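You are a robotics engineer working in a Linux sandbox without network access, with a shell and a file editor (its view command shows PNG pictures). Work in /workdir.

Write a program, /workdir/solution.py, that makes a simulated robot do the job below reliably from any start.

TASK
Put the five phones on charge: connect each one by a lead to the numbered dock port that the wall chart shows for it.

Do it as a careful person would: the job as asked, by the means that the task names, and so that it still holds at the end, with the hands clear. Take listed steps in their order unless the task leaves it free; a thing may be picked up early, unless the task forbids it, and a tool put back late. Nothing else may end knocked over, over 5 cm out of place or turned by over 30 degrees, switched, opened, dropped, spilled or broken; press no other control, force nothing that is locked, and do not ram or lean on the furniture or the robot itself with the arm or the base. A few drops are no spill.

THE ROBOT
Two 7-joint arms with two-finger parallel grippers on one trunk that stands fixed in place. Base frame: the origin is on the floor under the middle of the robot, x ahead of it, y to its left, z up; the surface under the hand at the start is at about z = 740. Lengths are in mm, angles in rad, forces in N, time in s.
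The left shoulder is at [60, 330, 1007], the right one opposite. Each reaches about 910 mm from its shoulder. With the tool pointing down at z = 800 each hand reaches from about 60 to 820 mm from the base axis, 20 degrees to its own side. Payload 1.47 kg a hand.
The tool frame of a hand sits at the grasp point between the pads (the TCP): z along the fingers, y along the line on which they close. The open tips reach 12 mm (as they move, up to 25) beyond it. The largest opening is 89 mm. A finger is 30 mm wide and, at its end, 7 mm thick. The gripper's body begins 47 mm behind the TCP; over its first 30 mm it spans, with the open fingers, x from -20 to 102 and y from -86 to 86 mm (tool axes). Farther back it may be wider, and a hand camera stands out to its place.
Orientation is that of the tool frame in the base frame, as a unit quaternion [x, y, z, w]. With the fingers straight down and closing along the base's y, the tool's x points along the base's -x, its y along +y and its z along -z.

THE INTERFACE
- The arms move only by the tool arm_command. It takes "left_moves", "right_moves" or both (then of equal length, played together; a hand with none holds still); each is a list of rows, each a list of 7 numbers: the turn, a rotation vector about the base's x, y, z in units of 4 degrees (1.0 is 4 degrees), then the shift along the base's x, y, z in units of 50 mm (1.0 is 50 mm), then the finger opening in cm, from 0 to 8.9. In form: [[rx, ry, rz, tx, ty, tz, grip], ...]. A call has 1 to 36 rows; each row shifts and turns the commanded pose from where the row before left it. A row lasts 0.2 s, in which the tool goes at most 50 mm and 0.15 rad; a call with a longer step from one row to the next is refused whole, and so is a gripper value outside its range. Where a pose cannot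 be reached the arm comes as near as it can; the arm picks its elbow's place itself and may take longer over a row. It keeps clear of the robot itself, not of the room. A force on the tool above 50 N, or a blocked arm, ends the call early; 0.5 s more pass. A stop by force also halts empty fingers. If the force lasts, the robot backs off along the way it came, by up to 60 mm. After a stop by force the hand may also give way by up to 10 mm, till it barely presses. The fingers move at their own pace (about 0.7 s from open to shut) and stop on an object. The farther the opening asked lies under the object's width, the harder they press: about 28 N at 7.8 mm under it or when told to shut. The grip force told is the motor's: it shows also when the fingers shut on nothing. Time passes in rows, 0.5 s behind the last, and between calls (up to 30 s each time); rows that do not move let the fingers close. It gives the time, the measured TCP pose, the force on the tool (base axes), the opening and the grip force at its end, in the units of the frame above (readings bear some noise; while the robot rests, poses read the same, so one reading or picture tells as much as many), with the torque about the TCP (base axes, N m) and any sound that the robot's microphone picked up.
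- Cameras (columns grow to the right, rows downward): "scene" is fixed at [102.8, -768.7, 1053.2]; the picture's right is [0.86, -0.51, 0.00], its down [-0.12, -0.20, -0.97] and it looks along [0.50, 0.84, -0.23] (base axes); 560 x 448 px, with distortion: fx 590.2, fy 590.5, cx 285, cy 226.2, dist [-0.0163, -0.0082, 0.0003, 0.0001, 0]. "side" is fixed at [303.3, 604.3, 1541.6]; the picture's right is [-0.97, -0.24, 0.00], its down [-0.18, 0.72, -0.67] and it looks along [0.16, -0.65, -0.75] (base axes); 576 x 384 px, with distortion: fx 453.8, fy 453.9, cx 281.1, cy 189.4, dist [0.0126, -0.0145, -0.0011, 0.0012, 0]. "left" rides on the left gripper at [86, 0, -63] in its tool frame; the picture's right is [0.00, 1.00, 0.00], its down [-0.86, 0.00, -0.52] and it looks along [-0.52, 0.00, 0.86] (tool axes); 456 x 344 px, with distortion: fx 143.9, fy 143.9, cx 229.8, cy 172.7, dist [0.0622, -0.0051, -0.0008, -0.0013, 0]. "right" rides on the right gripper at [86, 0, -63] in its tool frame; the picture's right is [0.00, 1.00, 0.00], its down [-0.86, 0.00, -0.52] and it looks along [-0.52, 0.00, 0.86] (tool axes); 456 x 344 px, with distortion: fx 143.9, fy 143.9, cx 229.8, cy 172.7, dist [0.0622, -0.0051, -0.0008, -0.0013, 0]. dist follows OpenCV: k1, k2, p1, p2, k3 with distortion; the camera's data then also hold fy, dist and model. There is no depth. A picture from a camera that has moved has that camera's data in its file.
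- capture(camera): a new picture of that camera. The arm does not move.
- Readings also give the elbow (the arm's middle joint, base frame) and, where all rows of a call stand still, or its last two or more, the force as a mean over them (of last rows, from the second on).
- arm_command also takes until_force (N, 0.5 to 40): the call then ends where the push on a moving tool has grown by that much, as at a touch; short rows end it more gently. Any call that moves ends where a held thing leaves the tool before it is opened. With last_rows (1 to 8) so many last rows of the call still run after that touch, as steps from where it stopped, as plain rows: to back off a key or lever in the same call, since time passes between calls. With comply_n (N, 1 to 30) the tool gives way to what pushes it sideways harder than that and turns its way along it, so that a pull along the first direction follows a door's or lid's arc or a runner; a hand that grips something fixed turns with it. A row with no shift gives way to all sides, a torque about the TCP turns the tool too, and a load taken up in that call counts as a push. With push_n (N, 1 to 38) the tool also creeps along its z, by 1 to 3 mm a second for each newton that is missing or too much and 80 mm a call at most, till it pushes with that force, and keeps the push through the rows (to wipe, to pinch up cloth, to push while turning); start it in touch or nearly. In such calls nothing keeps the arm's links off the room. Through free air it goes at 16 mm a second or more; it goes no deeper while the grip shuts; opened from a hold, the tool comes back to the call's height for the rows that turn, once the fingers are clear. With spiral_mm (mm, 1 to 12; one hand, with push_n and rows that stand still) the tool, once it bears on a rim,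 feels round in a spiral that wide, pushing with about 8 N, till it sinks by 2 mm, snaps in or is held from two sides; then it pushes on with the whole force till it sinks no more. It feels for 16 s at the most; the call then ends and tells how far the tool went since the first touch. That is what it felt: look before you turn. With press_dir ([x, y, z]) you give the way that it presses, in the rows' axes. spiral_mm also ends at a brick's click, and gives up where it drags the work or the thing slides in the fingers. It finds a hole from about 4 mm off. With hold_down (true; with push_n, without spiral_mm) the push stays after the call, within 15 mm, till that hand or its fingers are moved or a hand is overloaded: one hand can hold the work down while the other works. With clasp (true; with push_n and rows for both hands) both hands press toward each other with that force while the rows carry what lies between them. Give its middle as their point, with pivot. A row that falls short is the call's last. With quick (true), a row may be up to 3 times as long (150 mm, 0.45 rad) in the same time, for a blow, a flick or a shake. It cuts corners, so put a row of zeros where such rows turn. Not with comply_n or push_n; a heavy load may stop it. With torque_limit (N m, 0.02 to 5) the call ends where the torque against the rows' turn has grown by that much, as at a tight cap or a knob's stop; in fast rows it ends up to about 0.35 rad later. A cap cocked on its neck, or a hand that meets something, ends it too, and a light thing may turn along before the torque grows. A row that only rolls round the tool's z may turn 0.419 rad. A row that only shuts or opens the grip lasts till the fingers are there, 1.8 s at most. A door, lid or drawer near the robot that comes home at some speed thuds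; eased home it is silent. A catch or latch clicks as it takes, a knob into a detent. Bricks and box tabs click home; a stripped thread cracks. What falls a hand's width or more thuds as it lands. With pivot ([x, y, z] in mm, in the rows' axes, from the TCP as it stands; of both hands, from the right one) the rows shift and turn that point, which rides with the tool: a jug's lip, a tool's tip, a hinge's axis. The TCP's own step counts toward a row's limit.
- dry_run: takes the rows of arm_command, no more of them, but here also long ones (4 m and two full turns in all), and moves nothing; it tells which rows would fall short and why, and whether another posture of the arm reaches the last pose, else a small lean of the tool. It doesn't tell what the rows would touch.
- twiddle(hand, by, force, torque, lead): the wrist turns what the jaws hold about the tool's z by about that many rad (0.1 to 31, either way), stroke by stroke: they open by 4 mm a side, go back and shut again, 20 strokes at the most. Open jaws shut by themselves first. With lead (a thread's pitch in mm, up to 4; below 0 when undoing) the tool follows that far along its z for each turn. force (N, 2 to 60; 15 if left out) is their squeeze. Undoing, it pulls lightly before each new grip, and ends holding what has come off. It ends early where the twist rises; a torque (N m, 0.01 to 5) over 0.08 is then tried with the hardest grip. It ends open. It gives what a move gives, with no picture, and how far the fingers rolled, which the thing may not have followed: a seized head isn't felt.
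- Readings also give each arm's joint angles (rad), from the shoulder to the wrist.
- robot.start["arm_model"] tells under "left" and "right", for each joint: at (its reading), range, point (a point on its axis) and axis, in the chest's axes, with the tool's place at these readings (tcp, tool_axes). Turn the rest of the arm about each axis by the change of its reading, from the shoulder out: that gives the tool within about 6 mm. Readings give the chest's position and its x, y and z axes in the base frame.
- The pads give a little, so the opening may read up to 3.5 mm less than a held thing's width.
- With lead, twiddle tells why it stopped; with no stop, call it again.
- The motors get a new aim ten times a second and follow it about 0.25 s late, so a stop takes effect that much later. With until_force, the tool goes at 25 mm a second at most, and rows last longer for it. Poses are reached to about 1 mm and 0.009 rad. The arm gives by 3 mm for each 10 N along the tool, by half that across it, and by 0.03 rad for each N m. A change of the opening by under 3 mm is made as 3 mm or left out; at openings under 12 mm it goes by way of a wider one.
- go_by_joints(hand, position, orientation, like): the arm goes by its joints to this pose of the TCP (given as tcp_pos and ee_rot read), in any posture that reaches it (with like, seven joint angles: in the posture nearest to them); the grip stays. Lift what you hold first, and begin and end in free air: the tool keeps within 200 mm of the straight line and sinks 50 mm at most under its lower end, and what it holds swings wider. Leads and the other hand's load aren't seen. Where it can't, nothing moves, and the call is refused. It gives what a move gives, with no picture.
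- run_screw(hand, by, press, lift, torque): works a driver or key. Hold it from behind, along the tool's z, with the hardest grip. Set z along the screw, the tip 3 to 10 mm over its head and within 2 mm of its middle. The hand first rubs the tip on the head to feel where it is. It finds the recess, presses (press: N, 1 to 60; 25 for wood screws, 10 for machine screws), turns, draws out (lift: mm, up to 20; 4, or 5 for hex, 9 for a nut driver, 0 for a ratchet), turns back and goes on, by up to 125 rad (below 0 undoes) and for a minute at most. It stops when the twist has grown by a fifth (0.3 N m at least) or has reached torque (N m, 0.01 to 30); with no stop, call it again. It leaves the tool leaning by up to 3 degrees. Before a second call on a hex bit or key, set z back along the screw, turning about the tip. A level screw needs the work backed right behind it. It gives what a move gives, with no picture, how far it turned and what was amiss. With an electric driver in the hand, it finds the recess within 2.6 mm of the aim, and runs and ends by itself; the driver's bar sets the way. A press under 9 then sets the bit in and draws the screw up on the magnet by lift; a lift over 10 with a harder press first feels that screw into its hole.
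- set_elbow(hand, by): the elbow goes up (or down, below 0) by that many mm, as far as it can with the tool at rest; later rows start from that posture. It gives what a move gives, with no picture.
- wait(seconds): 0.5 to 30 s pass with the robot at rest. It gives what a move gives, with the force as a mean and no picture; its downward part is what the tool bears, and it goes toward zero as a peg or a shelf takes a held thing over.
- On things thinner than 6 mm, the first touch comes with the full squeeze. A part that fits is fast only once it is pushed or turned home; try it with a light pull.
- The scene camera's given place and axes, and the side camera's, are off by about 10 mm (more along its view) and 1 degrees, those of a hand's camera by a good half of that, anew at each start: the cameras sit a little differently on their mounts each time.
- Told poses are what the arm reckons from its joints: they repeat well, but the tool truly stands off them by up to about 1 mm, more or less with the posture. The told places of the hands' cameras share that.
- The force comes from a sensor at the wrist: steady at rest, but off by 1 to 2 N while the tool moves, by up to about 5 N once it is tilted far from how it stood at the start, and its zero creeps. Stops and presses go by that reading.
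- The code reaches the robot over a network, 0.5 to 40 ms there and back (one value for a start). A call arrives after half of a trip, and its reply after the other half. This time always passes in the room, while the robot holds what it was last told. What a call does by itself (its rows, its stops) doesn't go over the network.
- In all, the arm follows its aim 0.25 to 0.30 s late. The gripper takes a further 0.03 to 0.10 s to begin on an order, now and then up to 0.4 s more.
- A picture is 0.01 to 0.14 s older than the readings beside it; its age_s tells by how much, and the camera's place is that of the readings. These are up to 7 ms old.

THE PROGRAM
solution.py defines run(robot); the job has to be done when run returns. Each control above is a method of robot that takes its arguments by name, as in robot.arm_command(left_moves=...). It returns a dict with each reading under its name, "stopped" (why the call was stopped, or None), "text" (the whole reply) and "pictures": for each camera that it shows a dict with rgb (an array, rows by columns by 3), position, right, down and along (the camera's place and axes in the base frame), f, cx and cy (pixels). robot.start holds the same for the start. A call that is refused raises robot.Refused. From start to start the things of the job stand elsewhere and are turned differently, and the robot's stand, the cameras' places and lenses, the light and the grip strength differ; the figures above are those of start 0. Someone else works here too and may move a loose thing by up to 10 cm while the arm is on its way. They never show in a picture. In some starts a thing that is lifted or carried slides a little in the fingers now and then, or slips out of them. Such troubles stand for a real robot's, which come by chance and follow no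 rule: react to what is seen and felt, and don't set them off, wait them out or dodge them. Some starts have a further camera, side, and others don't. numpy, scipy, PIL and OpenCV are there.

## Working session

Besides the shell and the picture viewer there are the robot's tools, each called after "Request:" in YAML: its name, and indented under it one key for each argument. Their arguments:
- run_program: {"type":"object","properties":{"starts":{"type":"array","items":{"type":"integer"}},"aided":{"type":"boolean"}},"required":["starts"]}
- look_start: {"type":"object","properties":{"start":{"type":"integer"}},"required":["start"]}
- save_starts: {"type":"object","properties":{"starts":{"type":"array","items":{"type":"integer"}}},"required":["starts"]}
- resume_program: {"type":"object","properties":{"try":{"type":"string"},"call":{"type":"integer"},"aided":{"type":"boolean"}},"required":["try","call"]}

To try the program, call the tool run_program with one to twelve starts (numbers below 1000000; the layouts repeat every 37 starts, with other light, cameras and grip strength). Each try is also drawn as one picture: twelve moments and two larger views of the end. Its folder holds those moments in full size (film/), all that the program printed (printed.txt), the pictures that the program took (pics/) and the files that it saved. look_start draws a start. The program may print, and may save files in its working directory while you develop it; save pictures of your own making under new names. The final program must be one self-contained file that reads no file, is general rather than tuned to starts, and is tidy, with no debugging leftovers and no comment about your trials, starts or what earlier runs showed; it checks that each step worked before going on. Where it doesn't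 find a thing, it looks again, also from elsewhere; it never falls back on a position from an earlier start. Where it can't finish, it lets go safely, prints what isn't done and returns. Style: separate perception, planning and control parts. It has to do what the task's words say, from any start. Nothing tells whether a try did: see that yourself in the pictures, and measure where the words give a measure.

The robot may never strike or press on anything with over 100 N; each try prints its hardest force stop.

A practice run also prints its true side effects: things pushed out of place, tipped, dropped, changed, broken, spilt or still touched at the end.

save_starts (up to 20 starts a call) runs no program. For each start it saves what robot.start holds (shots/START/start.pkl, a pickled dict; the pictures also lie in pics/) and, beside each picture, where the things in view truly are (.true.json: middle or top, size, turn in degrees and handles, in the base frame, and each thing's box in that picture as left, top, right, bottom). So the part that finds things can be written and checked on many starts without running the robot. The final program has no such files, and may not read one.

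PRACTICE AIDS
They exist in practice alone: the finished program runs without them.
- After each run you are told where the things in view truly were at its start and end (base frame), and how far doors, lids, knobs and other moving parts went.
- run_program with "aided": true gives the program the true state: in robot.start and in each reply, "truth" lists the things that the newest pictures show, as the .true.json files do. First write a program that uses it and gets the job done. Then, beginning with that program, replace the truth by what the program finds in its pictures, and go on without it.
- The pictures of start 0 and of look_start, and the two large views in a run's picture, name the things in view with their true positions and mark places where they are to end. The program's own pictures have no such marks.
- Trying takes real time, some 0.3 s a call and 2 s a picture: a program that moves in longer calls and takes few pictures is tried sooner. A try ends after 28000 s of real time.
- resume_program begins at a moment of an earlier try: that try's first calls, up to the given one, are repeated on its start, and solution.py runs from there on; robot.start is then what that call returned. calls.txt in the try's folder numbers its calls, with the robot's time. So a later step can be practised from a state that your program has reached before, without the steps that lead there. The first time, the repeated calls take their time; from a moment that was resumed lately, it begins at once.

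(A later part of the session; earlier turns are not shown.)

View /workdir/tmp/a.png

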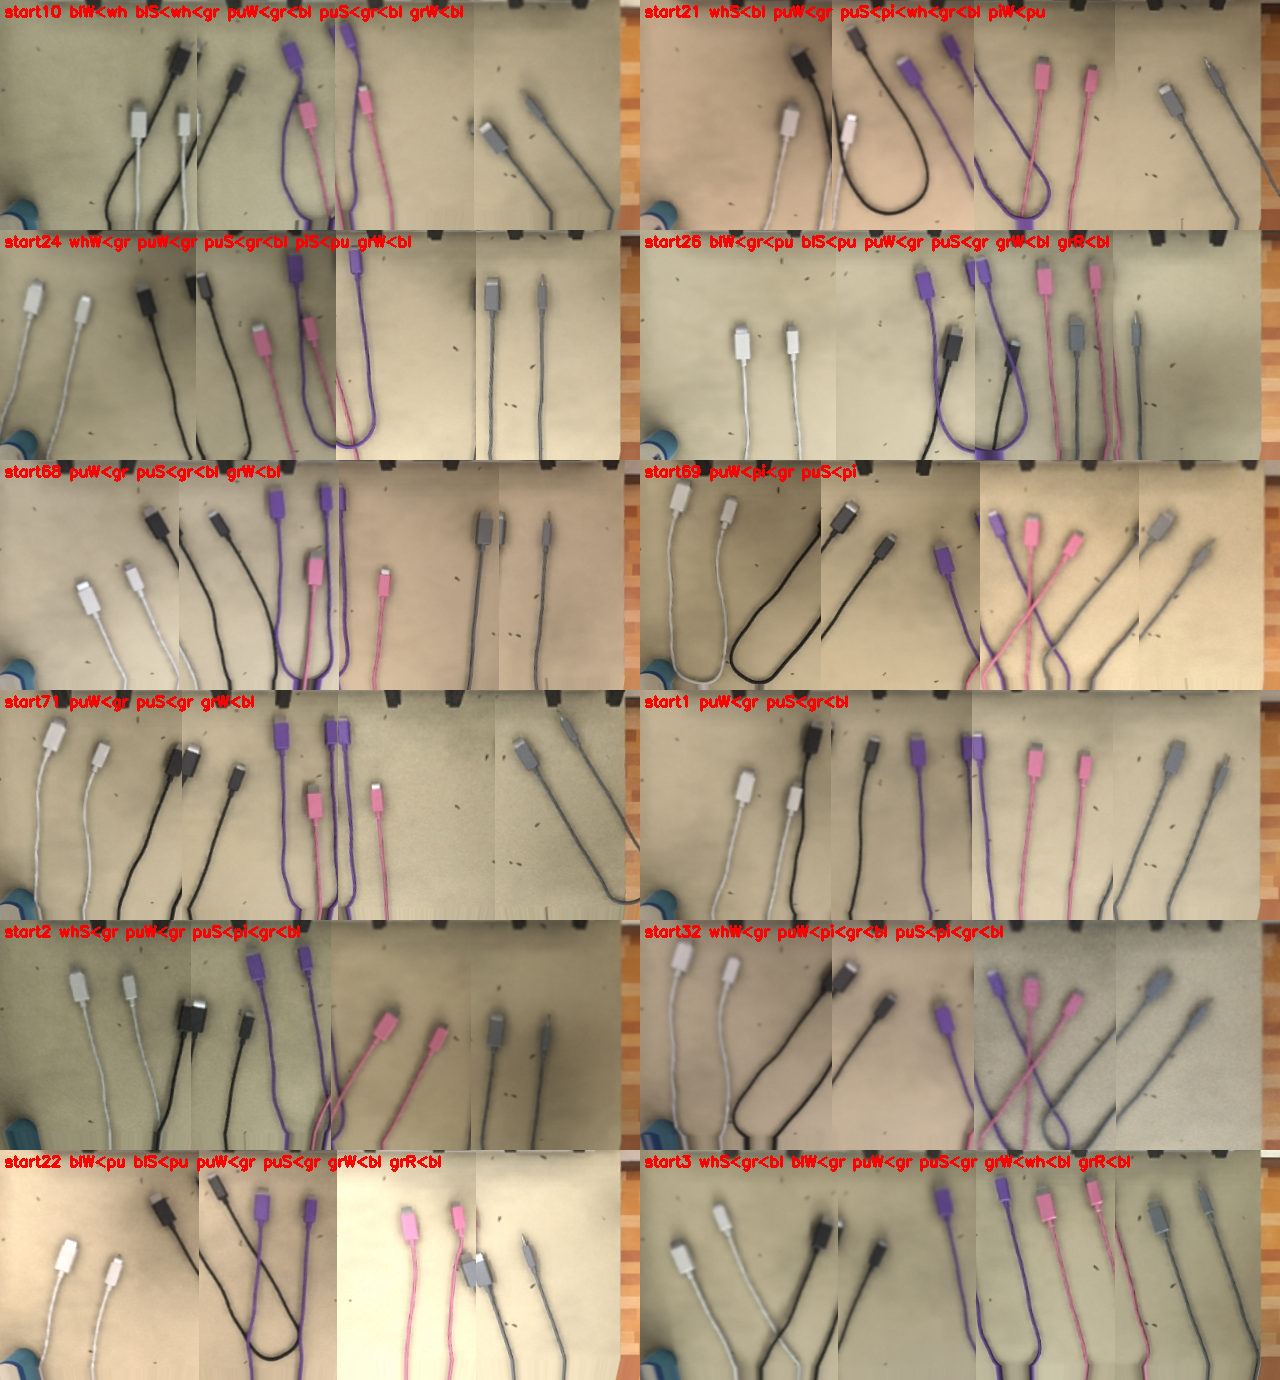

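```bash
cd /workdir && wc -l src/*.py && cat src/00_head.py src/10_things.py src/20_geometry.py src/30_view.py
```

```text
   17 src/00_head.py
   62 src/10_things.py
  113 src/20_geometry.py
   81 src/30_view.py
  122 src/35_dock.py
  115 src/40_chart.py
  263 src/45_plugs.py
  293 src/50_plan.py
  218 src/60_control.py
  334 src/70_job.py
 1618 total
"""Put five phones on charge: lead each one to the dock port that the wall chart gives it.

Parts: known things, geometry, perception, planning, control, and the job itself.
Lengths are in mm, forces in N and angles in degrees unless a name says otherwise.

The dock frame has its origin on the table, under the middle of the dock's face:
x points into the dock, y along it to the left and z up.
"""
from dataclasses import dataclass, field, replace
from itertools import product

import cv2
import numpy as np
from scipy import ndimage
from scipy.optimize import least_squares, linear_sum_assignment, minimize
from scipy.spatial.transform import Rotation


# ======================================================================================
# Known things: sizes and colours, but no places
# ======================================================================================

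TABLE_HEIGHT = 740.0
BAYS = 5
PITCH = 104.0
PORT_Y = PITCH * (2 - np.arange(BAYS))          # ports and their labels, from left to right
PHONE_Y = PORT_Y + PITCH / 2                    # phone cradles, from left to right
LABEL_WIDTH, LABEL_HEIGHT, LABEL_Z = 66.6, 30.4, 19.0
PORT_Z, PHONE_FACE_X, PHONE_SOCKET_Z = 19.6, 2.0, 48.9
TABLE_DEPTH = 270.0                             # before the dock, at the least
WALL_DISTANCE = 250.0                           # roughly; it only sets the scale of the chart

FINGER_LENGTH = 25.0                            # beyond the TCP, when nearly shut
FINGER_WIDTH = 30.0
FINGER_THICKNESS = 7.0
KNUCKLE_THICKNESS = 11.5
FINGER_PROFILE = ((0, 16.9, 17, 40, 45, 55, 62, 67),      # height above the finger's end, and
                  (7, 7, 11.5, 11.5, 16, 23, 30, 45))     # how far out it reaches from its pad


@dataclass(frozen=True)
class PlugKind:
    """A plug's sizes. Places along it count from its middle towards its tip."""
    name: str
    width: float
    height: float
    rear: float         # rear and front of the moulded body
    front: float
    tip: float
    tip_width: float
    tip_height: float
    grip: float         # where the TCP holds it
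    travel: float       # how deep the tip goes into its socket


WIDE = PlugKind("wide", 16.0, 9.0, -13.0, 13.0, 22.0, 12.0, 4.5, -5.0, 8.0)
SLIM = PlugKind("slim", 12.0, 8.0, -11.0, 12.5, 19.0, 8.3, 2.6, -4.5, 6.5)
ROUND = PlugKind("round", 9.0, 9.0, -14.0, 9.0, 23.0, 3.5, 3.5, -8.0, 13.5)
RELIEF_LENGTH, RELIEF_WIDTH = 8.0, 5.5
CORD_LENGTH, CORD_WIDTH = 395.0, 3.2


@dataclass(frozen=True)
class Lead:
    """A lead: a wide plug at one end and `phone_plug` at the other."""
    name: str
    phone_plug: PlugKind
    colour: tuple       # red, green and blue of a lit face, as multiples of the table's
    shades: tuple       # how much darker and lighter it can look


LEADS = (Lead("white", SLIM, (1.16, 1.23, 1.45), (0.72, 1.35)),
         Lead("black", SLIM, (0.31, 0.33, 0.40), (0.30, 1.60)),
         Lead("purple", SLIM, (0.61, 0.48, 1.08), (0.50, 1.45)),
         Lead("pink", SLIM, (1.20, 0.78, 1.14), (0.55, 1.30)),
         Lead("grey", ROUND, (0.65, 0.71, 0.86), (0.68, 1.20)))
METAL_COLOUR, METAL_SHADES = (0.72, 0.75, 0.87), (0.55, 2.2)
TABLE_SHADES = (0.55, 1.2)


# ======================================================================================
# Geometry
# ======================================================================================

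UP = np.array([0.0, 0.0, 1.0])


def turn(axis, degrees):
    return Rotation.from_euler(axis, degrees, degrees=True).as_matrix()


def heading(yaw):
    return np.array([np.cos(np.radians(yaw)), np.sin(np.radians(yaw)), 0.0])


def wrap(degrees):
    return (degrees + 180.0) % 360.0 - 180.0


def hand_axes(yaw=0.0, tilt=0.0, roll=0.0):
    """Tool axes: fingers down and the camera behind them, then tilted ahead, rolled and yawed."""
    return turn("z", yaw) @ turn("x", roll) @ turn("y", -tilt) @ np.diag([-1.0, 1.0, -1.0])


@dataclass
class Pose:
    """A frame, given by its origin and its axes (columns) in an outer frame."""
    origin: np.ndarray
    axes: np.ndarray

    def __post_init__(self):
        self.origin = np.array(self.origin, float)

    def outer(self, points):
        return np.asarray(points, float) @ self.axes.T + self.origin

    def inner(self, points):
        return (np.asarray(points, float) - self.origin) @ self.axes

    def __matmul__(self, other):
        return Pose(self.outer(other.origin), self.axes @ other.axes)

    def inverse(self):
        return Pose(self.inner(np.zeros(3)), self.axes.T)

    def shifted(self, by):
        return Pose(self.origin + by, self.axes)

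    def at_height(self, z):
        return Pose([*self.origin[:2], z], self.axes)


def level_pose(x, y, z, yaw):
    return Pose([x, y, z], turn("z", yaw))


class Kinematics:
    """One arm's model: finds a posture, elbow out and clear of the joint limits, for a pose."""

    EASY_POSTURE = np.array([-0.5, 0.7, 1.0, 2.2, -0.8, 0.9, -2.0])
    STIFFNESS = np.array([0.0, 0.5, 1.0, 0.0, 0.0, 0.0, 0.0])
    LIMIT_MARGIN = 0.55

    def __init__(self, start, side):
        model = start["arm_model"][side]
        self.chest = Pose(start["chest position"], np.array(start["chest axes"]).T)
        self.at = np.array(model["at"])
        self.axis = np.array(model["axis"]) / np.linalg.norm(model["axis"], axis=1)[:, None]
        self.point = np.array(model["point"])
        self.low, self.high = np.array(model["range"]).T
        self.low[[1, 5]] = 0.0  # shoulder and wrist stay on one side of their singular postures
        axes = Rotation.from_matrix(np.array(model["tool_axes"]).T).as_matrix()
        self.tool = Pose(model["tcp"], axes)

    def _forward(self, joints):
        """The tool's pose and its Jacobian, in the chest's axes."""
        turns = Rotation.from_rotvec(self.axis * (joints - self.at)[:, None]).as_matrix()
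        frame, axes, points = Pose(np.zeros(3), np.eye(3)), [], []
        for rotation, axis, point in zip(turns, self.axis, self.point):
            axes.append(frame.axes @ axis)
            points.append(frame.outer(point))
            frame = frame @ Pose(point - rotation @ point, rotation)
        tool = frame @ self.tool
        return tool, np.vstack([np.cross(axes, tool.origin - points).T, np.transpose(axes)])

    def posture(self, pose):
        """Joint angles for a pose in the base frame and the least room to a limit (rad), or None."""
        goal = self.chest.inverse() @ pose
        weight = np.repeat([0.1, 30.0], 3)

        def crowding(joints):
            return (np.maximum(joints - self.high + self.LIMIT_MARGIN, 0)
                    + np.minimum(joints - self.low - self.LIMIT_MARGIN, 0))

        def residual(joints):
            tool = self._forward(joints)[0]
            miss = np.r_[tool.origin - goal.origin,
                         Rotation.from_matrix(tool.axes @ goal.axes.T).as_rotvec()]
            return np.r_[weight * miss, 0.1 * self.STIFFNESS * (joints - self.EASY_POSTURE),
                         0.4 * crowding(joints)]

        def jacobian(joints):
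            return np.vstack([weight[:, None] * self._forward(joints)[1], np.diag(0.1 * self.STIFFNESS),
                              np.diag(0.4 * (crowding(joints) != 0))])

        for wrist in (-2.0, 1.0):
            seed = np.r_[self.EASY_POSTURE[:6], wrist]
            fit = least_squares(residual, seed, jacobian, bounds=(self.low, self.high), max_nfev=60,
                                ftol=1e-5)
            if np.abs(fit.fun[:6]).max() < 0.1:
                return fit.x, float(np.minimum(fit.x - self.low, self.high - fit.x).min())
        return None

# ======================================================================================
# Perception: cameras
# ======================================================================================

CAMERA_IN_HAND = np.array([86.3, 0.0, -62.9])


def plane_grid(origin, across, down, size, step):
    """Points of a plane, rows by columns by 3, starting at its origin."""
    columns, rows = (np.arange(round(length / step)) * step for length in size)
    return (np.asarray(origin, float) + columns[None, :, None] * np.asarray(across, float)
            + rows[:, None, None] * np.asarray(down, float))


class View:
    """A picture of a hand's camera, with the means to look up points of the room in it."""

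    def __init__(self, picture, hand_in_base, opening, frame, mount):
        self.rgb = picture["rgb"].astype(np.float32)
        self.grey = self.rgb.mean(axis=2)
        self.focal = np.array([picture["f"], picture.get("fy", picture["f"])])
        self.centre = np.array([picture["cx"], picture["cy"]])
        self.distortion = np.array(picture.get("dist", np.zeros(5)), float)
        self.hand_in_base, self.opening = hand_in_base, opening
        told = np.array([picture["right"], picture["down"], picture["along"]]).T
        self.told_axes = hand_in_base.axes.T @ Rotation.from_matrix(told).as_matrix()
        self.place(frame, mount)

    def place(self, frame, mount):
        """Work in this frame, with this error of the mount (shift and turn in the hand's axes)."""
        tweak = Rotation.from_rotvec(np.radians(mount[3:])).as_matrix()
        self.hand = frame.inverse() @ self.hand_in_base
        self.camera = self.hand @ Pose(CAMERA_IN_HAND + mount[:3], tweak @ self.told_axes)
        return self

    def project(self, points):
        ray = self.camera.inner(points)
        depth = np.maximum(ray[..., 2], 1e-3)
        x, y = ray[..., 0] / depth, ray[..., 1] / depth
        k1, k2, p1, p2, k3 = self.distortion
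        r2 = np.minimum(x * x + y * y, 6.0)
        gain = 1 + r2 * (k1 + r2 * (k2 + r2 * k3))
        bent = np.stack([x * gain + 2 * p1 * x * y + p2 * (r2 + 2 * x * x),
                         y * gain + 2 * p2 * x * y + p1 * (r2 + 2 * y * y)], axis=-1)
        return bent * self.focal + self.centre

    def sample(self, points, image=None):
        """The picture (or an image of its size) at a grid of points."""
        pixels = self.project(points).clip(-10, 5000).astype(np.float32)
        return cv2.remap(self.rgb if image is None else image, pixels[..., 0], pixels[..., 1],
                         cv2.INTER_LINEAR, borderMode=cv2.BORDER_REPLICATE)

    def shows(self, points):
        """Which points lie in the picture and aren't hidden by the gripper."""
        pixels = self.project(points)
        inside = ((pixels > 2) & (pixels < np.array(self.grey.shape[::-1]) - 3)).all(axis=-1)
        eye = self.hand.inner(self.camera.origin)
        ray = self.hand.inner(points) - eye
        reach = (FINGER_WIDTH / 2 - eye[0]) / np.minimum(ray[..., 0], -1e-6)
        y, z = eye[1] + reach * ray[..., 1], eye[2] + reach * ray[..., 2]
        outline = np.interp(FINGER_LENGTH - z + 2, *FINGER_PROFILE, right=400) + 4
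        return inside & ~((z < FINGER_LENGTH + 2) & (np.abs(y) < self.opening / 2 + outline))


def find_edges(view, points, normals, along, reach):
    """Where the picture turns from dark to light near each point, on the way along its normal."""
    pixels = view.project(points)
    tangent = view.project(points + 0.5 * along) - pixels
    across = tangent[:, ::-1] * [-1, 1] / np.linalg.norm(tangent, axis=1)[:, None]
    across *= np.sign(((view.project(points + 0.5 * normals) - pixels) * across).sum(axis=1))[:, None]
    steps = np.arange(-reach - 2, reach + 2.01, 0.25)
    line = pixels[:, None] + steps[None, :, None] * across[:, None]
    profile = ndimage.map_coordinates(view.grey, [line[..., 1], line[..., 0]], order=3, mode="nearest")
    slope = 4 * ndimage.gaussian_filter1d(profile, 2.0, axis=1, order=1)
    best = slope[:, 8:-8].argmax(axis=1) + 8
    before, peak, after = (slope[np.arange(len(best)), best + k] for k in (-1, 0, 1))
    offset = steps[best] + 0.125 * (before - after) / np.minimum(before - 2 * peak + after, -1e-6)
    good = (peak > 0.08 * np.median(view.grey)) & (best > 8) & (best < len(steps) - 9)
    return pixels + offset[:, None] * across, across, good
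```

```bash
cd /workdir && cat src/45_plugs.py
```

```text
# ======================================================================================
# Perception: plugs and cords on the table
# ======================================================================================

@dataclass
class Plug:
    """A loose plug. `fit` tells how well the picture bears it out, up to 1; `under`, which leads lie on it."""
    lead: Lead
    kind: PlugKind
    centre: np.ndarray
    yaw: float
    on_edge: bool = False
    fit: float = 0.0
    support: float = 0.0
    under: frozenset = frozenset()

    @property
    def width(self):
        return self.kind.height if self.on_edge else self.kind.width

    @property
    def height(self):
        return self.kind.width if self.on_edge else self.kind.height

    @property
    def pose(self):
        return level_pose(*self.centre[:2], 0, self.yaw)


def colour_gap(rgb, colour, shades):
    """How far each pixel is from the nearest shade of a colour."""
    colour = np.float32(colour)
    shade = np.clip(rgb @ colour / (colour @ colour), *shades)
    return np.linalg.norm(rgb - shade[..., None] * colour, axis=-1)


def disc(radius):
    return cv2.getStructuringElement(cv2.MORPH_ELLIPSE, (2 * round(radius) + 1,) * 2)


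def without_specks(mask, least):
    parts, _ = ndimage.label(mask, np.ones((3, 3)))
    return mask & (np.bincount(parts.ravel())[parts] >= least)


def box_corners(low, high):
    return np.stack(np.meshgrid(*zip(low, high)), axis=-1).reshape(-1, 3)


class TablePatch:
    """One view laid flat on the table: rows run along x, columns along y.

    `evidence` holds, for each lead and for metal, a map that is near 1 on it, near -1 on bare
    table, and near 0 where something else is in the way. `plain` marks where a lead is beyond doubt.
    """

    def __init__(self, view, low, high, step, hidden=(), level=4.5):
        self.eye, self.low, self.step, self.level = view.camera.origin, np.array(low, float), step, level
        self.grid = plane_grid([*low, level], [0, 1, 0], [1, 0, 0], (high[1] - low[1], high[0] - low[0]), step)
        rgb = view.sample(self.grid)
        seen = view.shows(self.grid) & (self.grid[..., 0] < -2)
        for corners in hidden:
            cover = np.zeros(seen.shape, np.uint8)
            cv2.fillConvexPoly(cover, cv2.convexHull(np.int32(self.cell(self.cast(corners)))), 1)
            seen &= cover == 0
        self.colour = rgb / self._table_colour(rgb, seen)

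        table = colour_gap(self.colour, (1, 1, 1), TABLE_SHADES)
        gaps = {lead: colour_gap(self.colour, lead.colour, lead.shades) for lead in LEADS}
        nearest = np.min(list(gaps.values()), axis=0)
        strange = (table > 0.08) | (nearest < table)
        bulky = cv2.morphologyEx(np.uint8(strange & seen), cv2.MORPH_OPEN, disc(16 / step))
        self.known = seen & (cv2.dilate(bulky, disc(4 / step)) == 0)
        bluish = seen & (self.colour[..., 0] < 0.65 * self.colour[..., 1]) & (self.colour[..., 2] > 0.5)
        self.bottle = self.grid[cv2.erode(np.uint8(bluish), disc(2 / step)) > 0][::10]
        self.taken = without_specks(self.known & (nearest < table), 40 / step ** 2)
        self.plain = {lead: cv2.morphologyEx(np.uint8(self.taken & (gap == nearest) & (gap < 0.7 * table)),
                                             cv2.MORPH_OPEN, np.ones((round(1.6 / step),) * 2))
                      for lead, gap in gaps.items()}
        gaps["metal"] = colour_gap(self.colour, METAL_COLOUR, METAL_SHADES)
        self.evidence = {}
        for name, gap in gaps.items():
            own = np.clip(1.5 * (table - gap) / (table + gap + 0.01), -1, 1)
            other = (nearest < 0.5 * table) & (gap > nearest + 0.05)
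            self.evidence[name] = np.float32(np.where(self.known, np.where(other, -0.4, own), -0.1))

    def _table_colour(self, rgb, seen):
        """The colour that the bare table has in each place."""
        near = (seen & (np.linalg.norm(self.grid[..., :2] - self.eye[:2], axis=-1) < 150)
                & (np.abs(self.grid[..., 1] - PHONE_Y.mean()) < (BAYS + 1) * PITCH / 2) & (self.grid[..., 0] > -250))
        typical = np.median(rgb[near if near.any() else np.ones_like(seen)], axis=0)
        bare = np.float32(seen & (colour_gap(rgb / typical, (1, 1, 1), (0.7, 1.25)) < 0.045))
        bare = cv2.erode(bare, disc(1.5 / self.step))
        size = (round(30 / self.step),) * 2
        weight = cv2.blur(cv2.blur(bare, size), size)[..., None]
        return (cv2.blur(cv2.blur(rgb * bare[..., None], size), size) + 0.01 * typical) / (weight + 0.01)

    def cast(self, points):
        """Where the camera sees points of the room against this patch."""
        ray = np.asarray(points, float) - self.eye
        return self.eye + ray * ((self.level - self.eye[2]) / ray[..., 2:])

    def slant(self, pose):
        """How obliquely the camera sees a place, along and across its heading."""
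        return pose.inner(self.eye)[:2] / (self.eye[2] - self.level)

    def cell(self, points):
        return np.float32((points[..., 1::-1] - self.low[::-1]) / self.step)

    def clutter(self, plug, cord=()):
        """What else lies on the table, or above it, besides this plug and this stretch of cord."""
        own = np.zeros(self.taken.shape, np.uint8)
        if len(cord):
            cv2.polylines(own, [np.int32(self.cell(cord).round())], False, 1, round(7.5 / self.step))
        for _, start, end, half in plug_boxes(plug.kind, plug.on_edge, self.slant(plug.pose)):
            corners = plug.pose.outer(box_corners([start - 2.5, -half - 2.5, 0], [end + 2.5, half + 2.5, 0]))
            cv2.fillConvexPoly(own, cv2.convexHull(np.int32(self.cell(corners).round())), 1)
        found = self.taken & (own == 0)
        for lead in set(LEADS) - {plug.lead}:
            parts, count = ndimage.label(self.plain[lead])
            found |= (parts > 0) & (np.bincount(parts[own == 0], minlength=count + 1)[parts] > 40 / self.step ** 2)
        return found

    def leads_on(self, line):
        """The leads that are seen on a line through these points."""
        steps = np.r_[0, np.cumsum(np.linalg.norm(np.diff(line, axis=0), axis=1))]
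        points = np.transpose([np.interp(np.arange(0, steps[-1] + 0.5, 0.5), steps, column) for column in line.T])
        return frozenset(lead for lead in LEADS if self.sample(self.plain[lead], points[None]).sum() > 3)

    def sample(self, image, points, outside=0.0):
        cells = self.cell(points)
        return cv2.remap(np.float32(image), cells[..., 0], cells[..., 1], cv2.INTER_LINEAR, borderValue=outside)


def plug_boxes(kind, on_edge, slant):
    """The plug's outline as boxes (is metal, from, to, half width), seen at a slant (along, across)."""
    width, height = (kind.height, kind.width) if on_edge else (kind.width, kind.height)
    tip_width, tip_height = (kind.tip_height, kind.tip_width) if on_edge else (kind.tip_width, kind.tip_height)
    along, across = np.abs(slant) / 2
    rear, front = kind.rear - along * height, kind.front + along * height
    relief = min(kind.rear - RELIEF_LENGTH, rear - 1)
    return [(False, rear, front, width / 2 + across * height),
            (False, relief, rear, RELIEF_WIDTH / 2),
            (False, relief - 9, relief, CORD_WIDTH / 2),
            (True, front, max(kind.tip + along * tip_height, front + 1), tip_width / 2 + across * tip_height)]


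def fit_plug(patch, lead, shapes, centre, yaws, reach, step):
    """For each shape (kind, on edge), the place within reach of `centre` that the patch best bears out."""
    count, margin = round(reach / step), round(36 / step)
    side = (2 * (count + margin) + 1) * step
    best = {}
    for yaw in yaws:
        frame = level_pose(*centre[:2], 0, yaw)
        grid = frame.outer(plane_grid([(step - side) / 2] * 2 + [0], [0, 1, 0], [1, 0, 0], (side, side), step))
        sums = [cv2.integral(patch.sample(patch.evidence[name], grid, -0.1)) for name in (lead, "metal")]
        for kind, on_edge in shapes:
            support, area = 0.0, 0.0
            for metal, start, end, half in plug_boxes(kind, on_edge, patch.slant(frame)):
                first, last = (margin + round(place / step + 0.5) for place in (start, end))
                right, left = margin - round(half / step - 0.5), margin + round(half / step - 0.5) + 1
                corners = [sums[metal][row:row + 2 * count + 1, column:column + 2 * count + 1]
                           for row in (first, last) for column in (right, left)]
                weight = step ** 2 * (0.6 if metal else 1.0)
                support = support + weight * (corners[0] - corners[1] - corners[2] + corners[3])
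                area += weight * (last - first) * (left - right)
            row, column = np.unravel_index(support.argmax(), support.shape)
            found = float(support[row, column])
            if (kind, on_edge) not in best or found > best[kind, on_edge].support:
                place = frame.outer([(row - count) * step, (column - count) * step, 0])
                best[kind, on_edge] = Plug(lead, kind, place, float(wrap(yaw)), on_edge, found / area, found)
    return list(best.values())


def plug_spots(patch, lead):
    """Places where the lead's colour is thicker than a cord, the best first."""
    size = round(8 / patch.step) | 1
    thick = cv2.blur(cv2.blur(patch.evidence[lead], (size, size)), (size, size))
    spots = []
    while len(spots) < 5 and thick.max() > 0.1:
        spots.append(patch.grid[np.unravel_index(thick.argmax(), thick.shape)])
        thick[np.linalg.norm(patch.grid - spots[-1], axis=-1) < 18] = -1
    return spots


def find_plugs(patch, lead, shapes):
    """The best fit of each shape, at each place that may hold a plug of this lead."""
    found = []
    for spot in plug_spots(patch, lead):
        rough = max(fit_plug(patch, lead, shapes, spot, np.arange(0, 360, 10), 10, 1.0), key=lambda plug: plug.support)
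        found += fit_plug(patch, lead, shapes, rough.centre, rough.yaw + np.arange(-10, 11, 2), 5, 0.5)
    return found


def joined_plug_corners(kind, socket):
    """The corners of the room that a plug takes up in its socket."""
    back = kind.travel - kind.tip + kind.rear - RELIEF_LENGTH
    half = np.array([0, kind.width / 2 + 3, kind.height / 2 + 2])
    return box_corners(socket - half + [back, 0, 0], socket + half)


def locate_ends(patches, lead, expected, doubted=()):
    """The likeliest places of a lead's loose plugs, by kind. A plug that doesn't show is left out.

    `expected` maps each kind to the plug as last known, or to None. Places in `doubted` count less.
    """
    options = {kind: [(0.0, None, None)] for kind in expected}
    for patch in patches if expected else ():
        for plug in find_plugs(patch, lead, [(kind, False) for kind in expected]):
            before = expected[plug.kind]
            moved = 0.0 if before is None else np.linalg.norm(plug.centre - before.centre)
            doubts = sum(np.linalg.norm(plug.centre - place) < 12 for place in doubted)
            value = plug.support * np.interp(moved, [10, 60], [1, 0.7]) * 0.5 ** doubts
            if plug.fit > 0.22 and doubts < 3 and plug.centre[0] > -TABLE_DEPTH:
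                options[plug.kind].append((value / (1 + (patch.slant(plug.pose) ** 2).sum()), plug, patch))

    def worth(choice):
        plugs = [plug for _, plug, _ in choice if plug is not None]
        apart = np.linalg.norm(plugs[0].centre - plugs[1].centre) if len(plugs) == 2 else 50.0
        return sum(value for value, _, _ in choice) * np.interp(apart, [9, 10, 250, CORD_LENGTH], [0, 1, 1, 0.7])

    return {plug.kind: replace(plug, under=leads_over(patch, plug))
            for _, plug, patch in max(product(*options.values()), key=worth) if plug is not None}


def measure_joint(view, lead, kind, seated_place):
    """How far a plug stands out of its socket, or None if it isn't there."""
    patch = TablePatch(view, seated_place[:2] - [110, 90], seated_place[:2] + [30, 90], 0.5, level=seated_place[2])
    plug, = fit_plug(patch, lead, [(kind, False)], seated_place - [6, 0, 0], np.arange(-6, 7, 2), 10, 0.25)
    out, aside = seated_place[:2] - plug.centre[:2]
    print("JOINT", lead.name, kind.name, round(out, 1), round(aside, 1), round(plug.fit, 2))
    return float(out) if plug.fit > 0.2 and abs(aside) < 4 and out < kind.travel + 2 else None


def measure_plug(patch, rough):
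    """A plug that is roughly known, measured in a close view; it may turn out to lie on its edge."""
    kind = rough.kind
    shapes = [(kind, False)] + [(kind, True)] * (kind.width != kind.height)
    fits = fit_plug(patch, rough.lead, shapes, rough.centre, rough.yaw + np.arange(-5, 5.1, 1), 4, 0.25)
    return replace(max(fits, key=lambda fit: fit.support), under=rough.under)


def trace_cord(patch, plug, length=130.0, step=4.0, beyond=0):
    """Points along the cord from the plug's relief on, as far as it is seen and some steps beyond."""
    paths = plug.pose.outer([[[plug.kind.rear - RELIEF_LENGTH, 0, 0]]])
    yaws, scores = np.array([plug.yaw + 180.0]), np.zeros(1)
    bends = np.arange(-16.0, 16.1, 4.0)
    for _ in range(round(length / step)):
        yaws = (yaws[:, None] + bends).ravel()
        paths = np.repeat(paths, len(bends), axis=0)
        ends = paths[:, -1:] + step * np.c_[np.cos(np.radians(yaws)), np.sin(np.radians(yaws)), 0 * yaws][:, None]
        scores = (scores[:, None] - (bends / 16) ** 2).ravel() + patch.sample(patch.evidence[plug.lead], ends)[:, 0]
        best = np.argsort(-scores)[:150]
        paths, yaws, scores = np.concatenate([paths, ends], axis=1)[best], yaws[best], scores[best]
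    seen = np.cumsum(patch.sample(patch.evidence[plug.lead], paths[:1])[0] - 0.05)
    return paths[0, :int(seen.argmax()) + 1 + beyond]


def leads_over(patch, plug):
    """The other leads that lie on top of this plug, or of its half of the cord."""
    cord = trace_cord(patch, plug, CORD_LENGTH / 2, beyond=1)
    return patch.leads_on(np.r_[plug.pose.outer([[plug.kind.front - 2, 0, 0]]), cord]) - {plug.lead}
```

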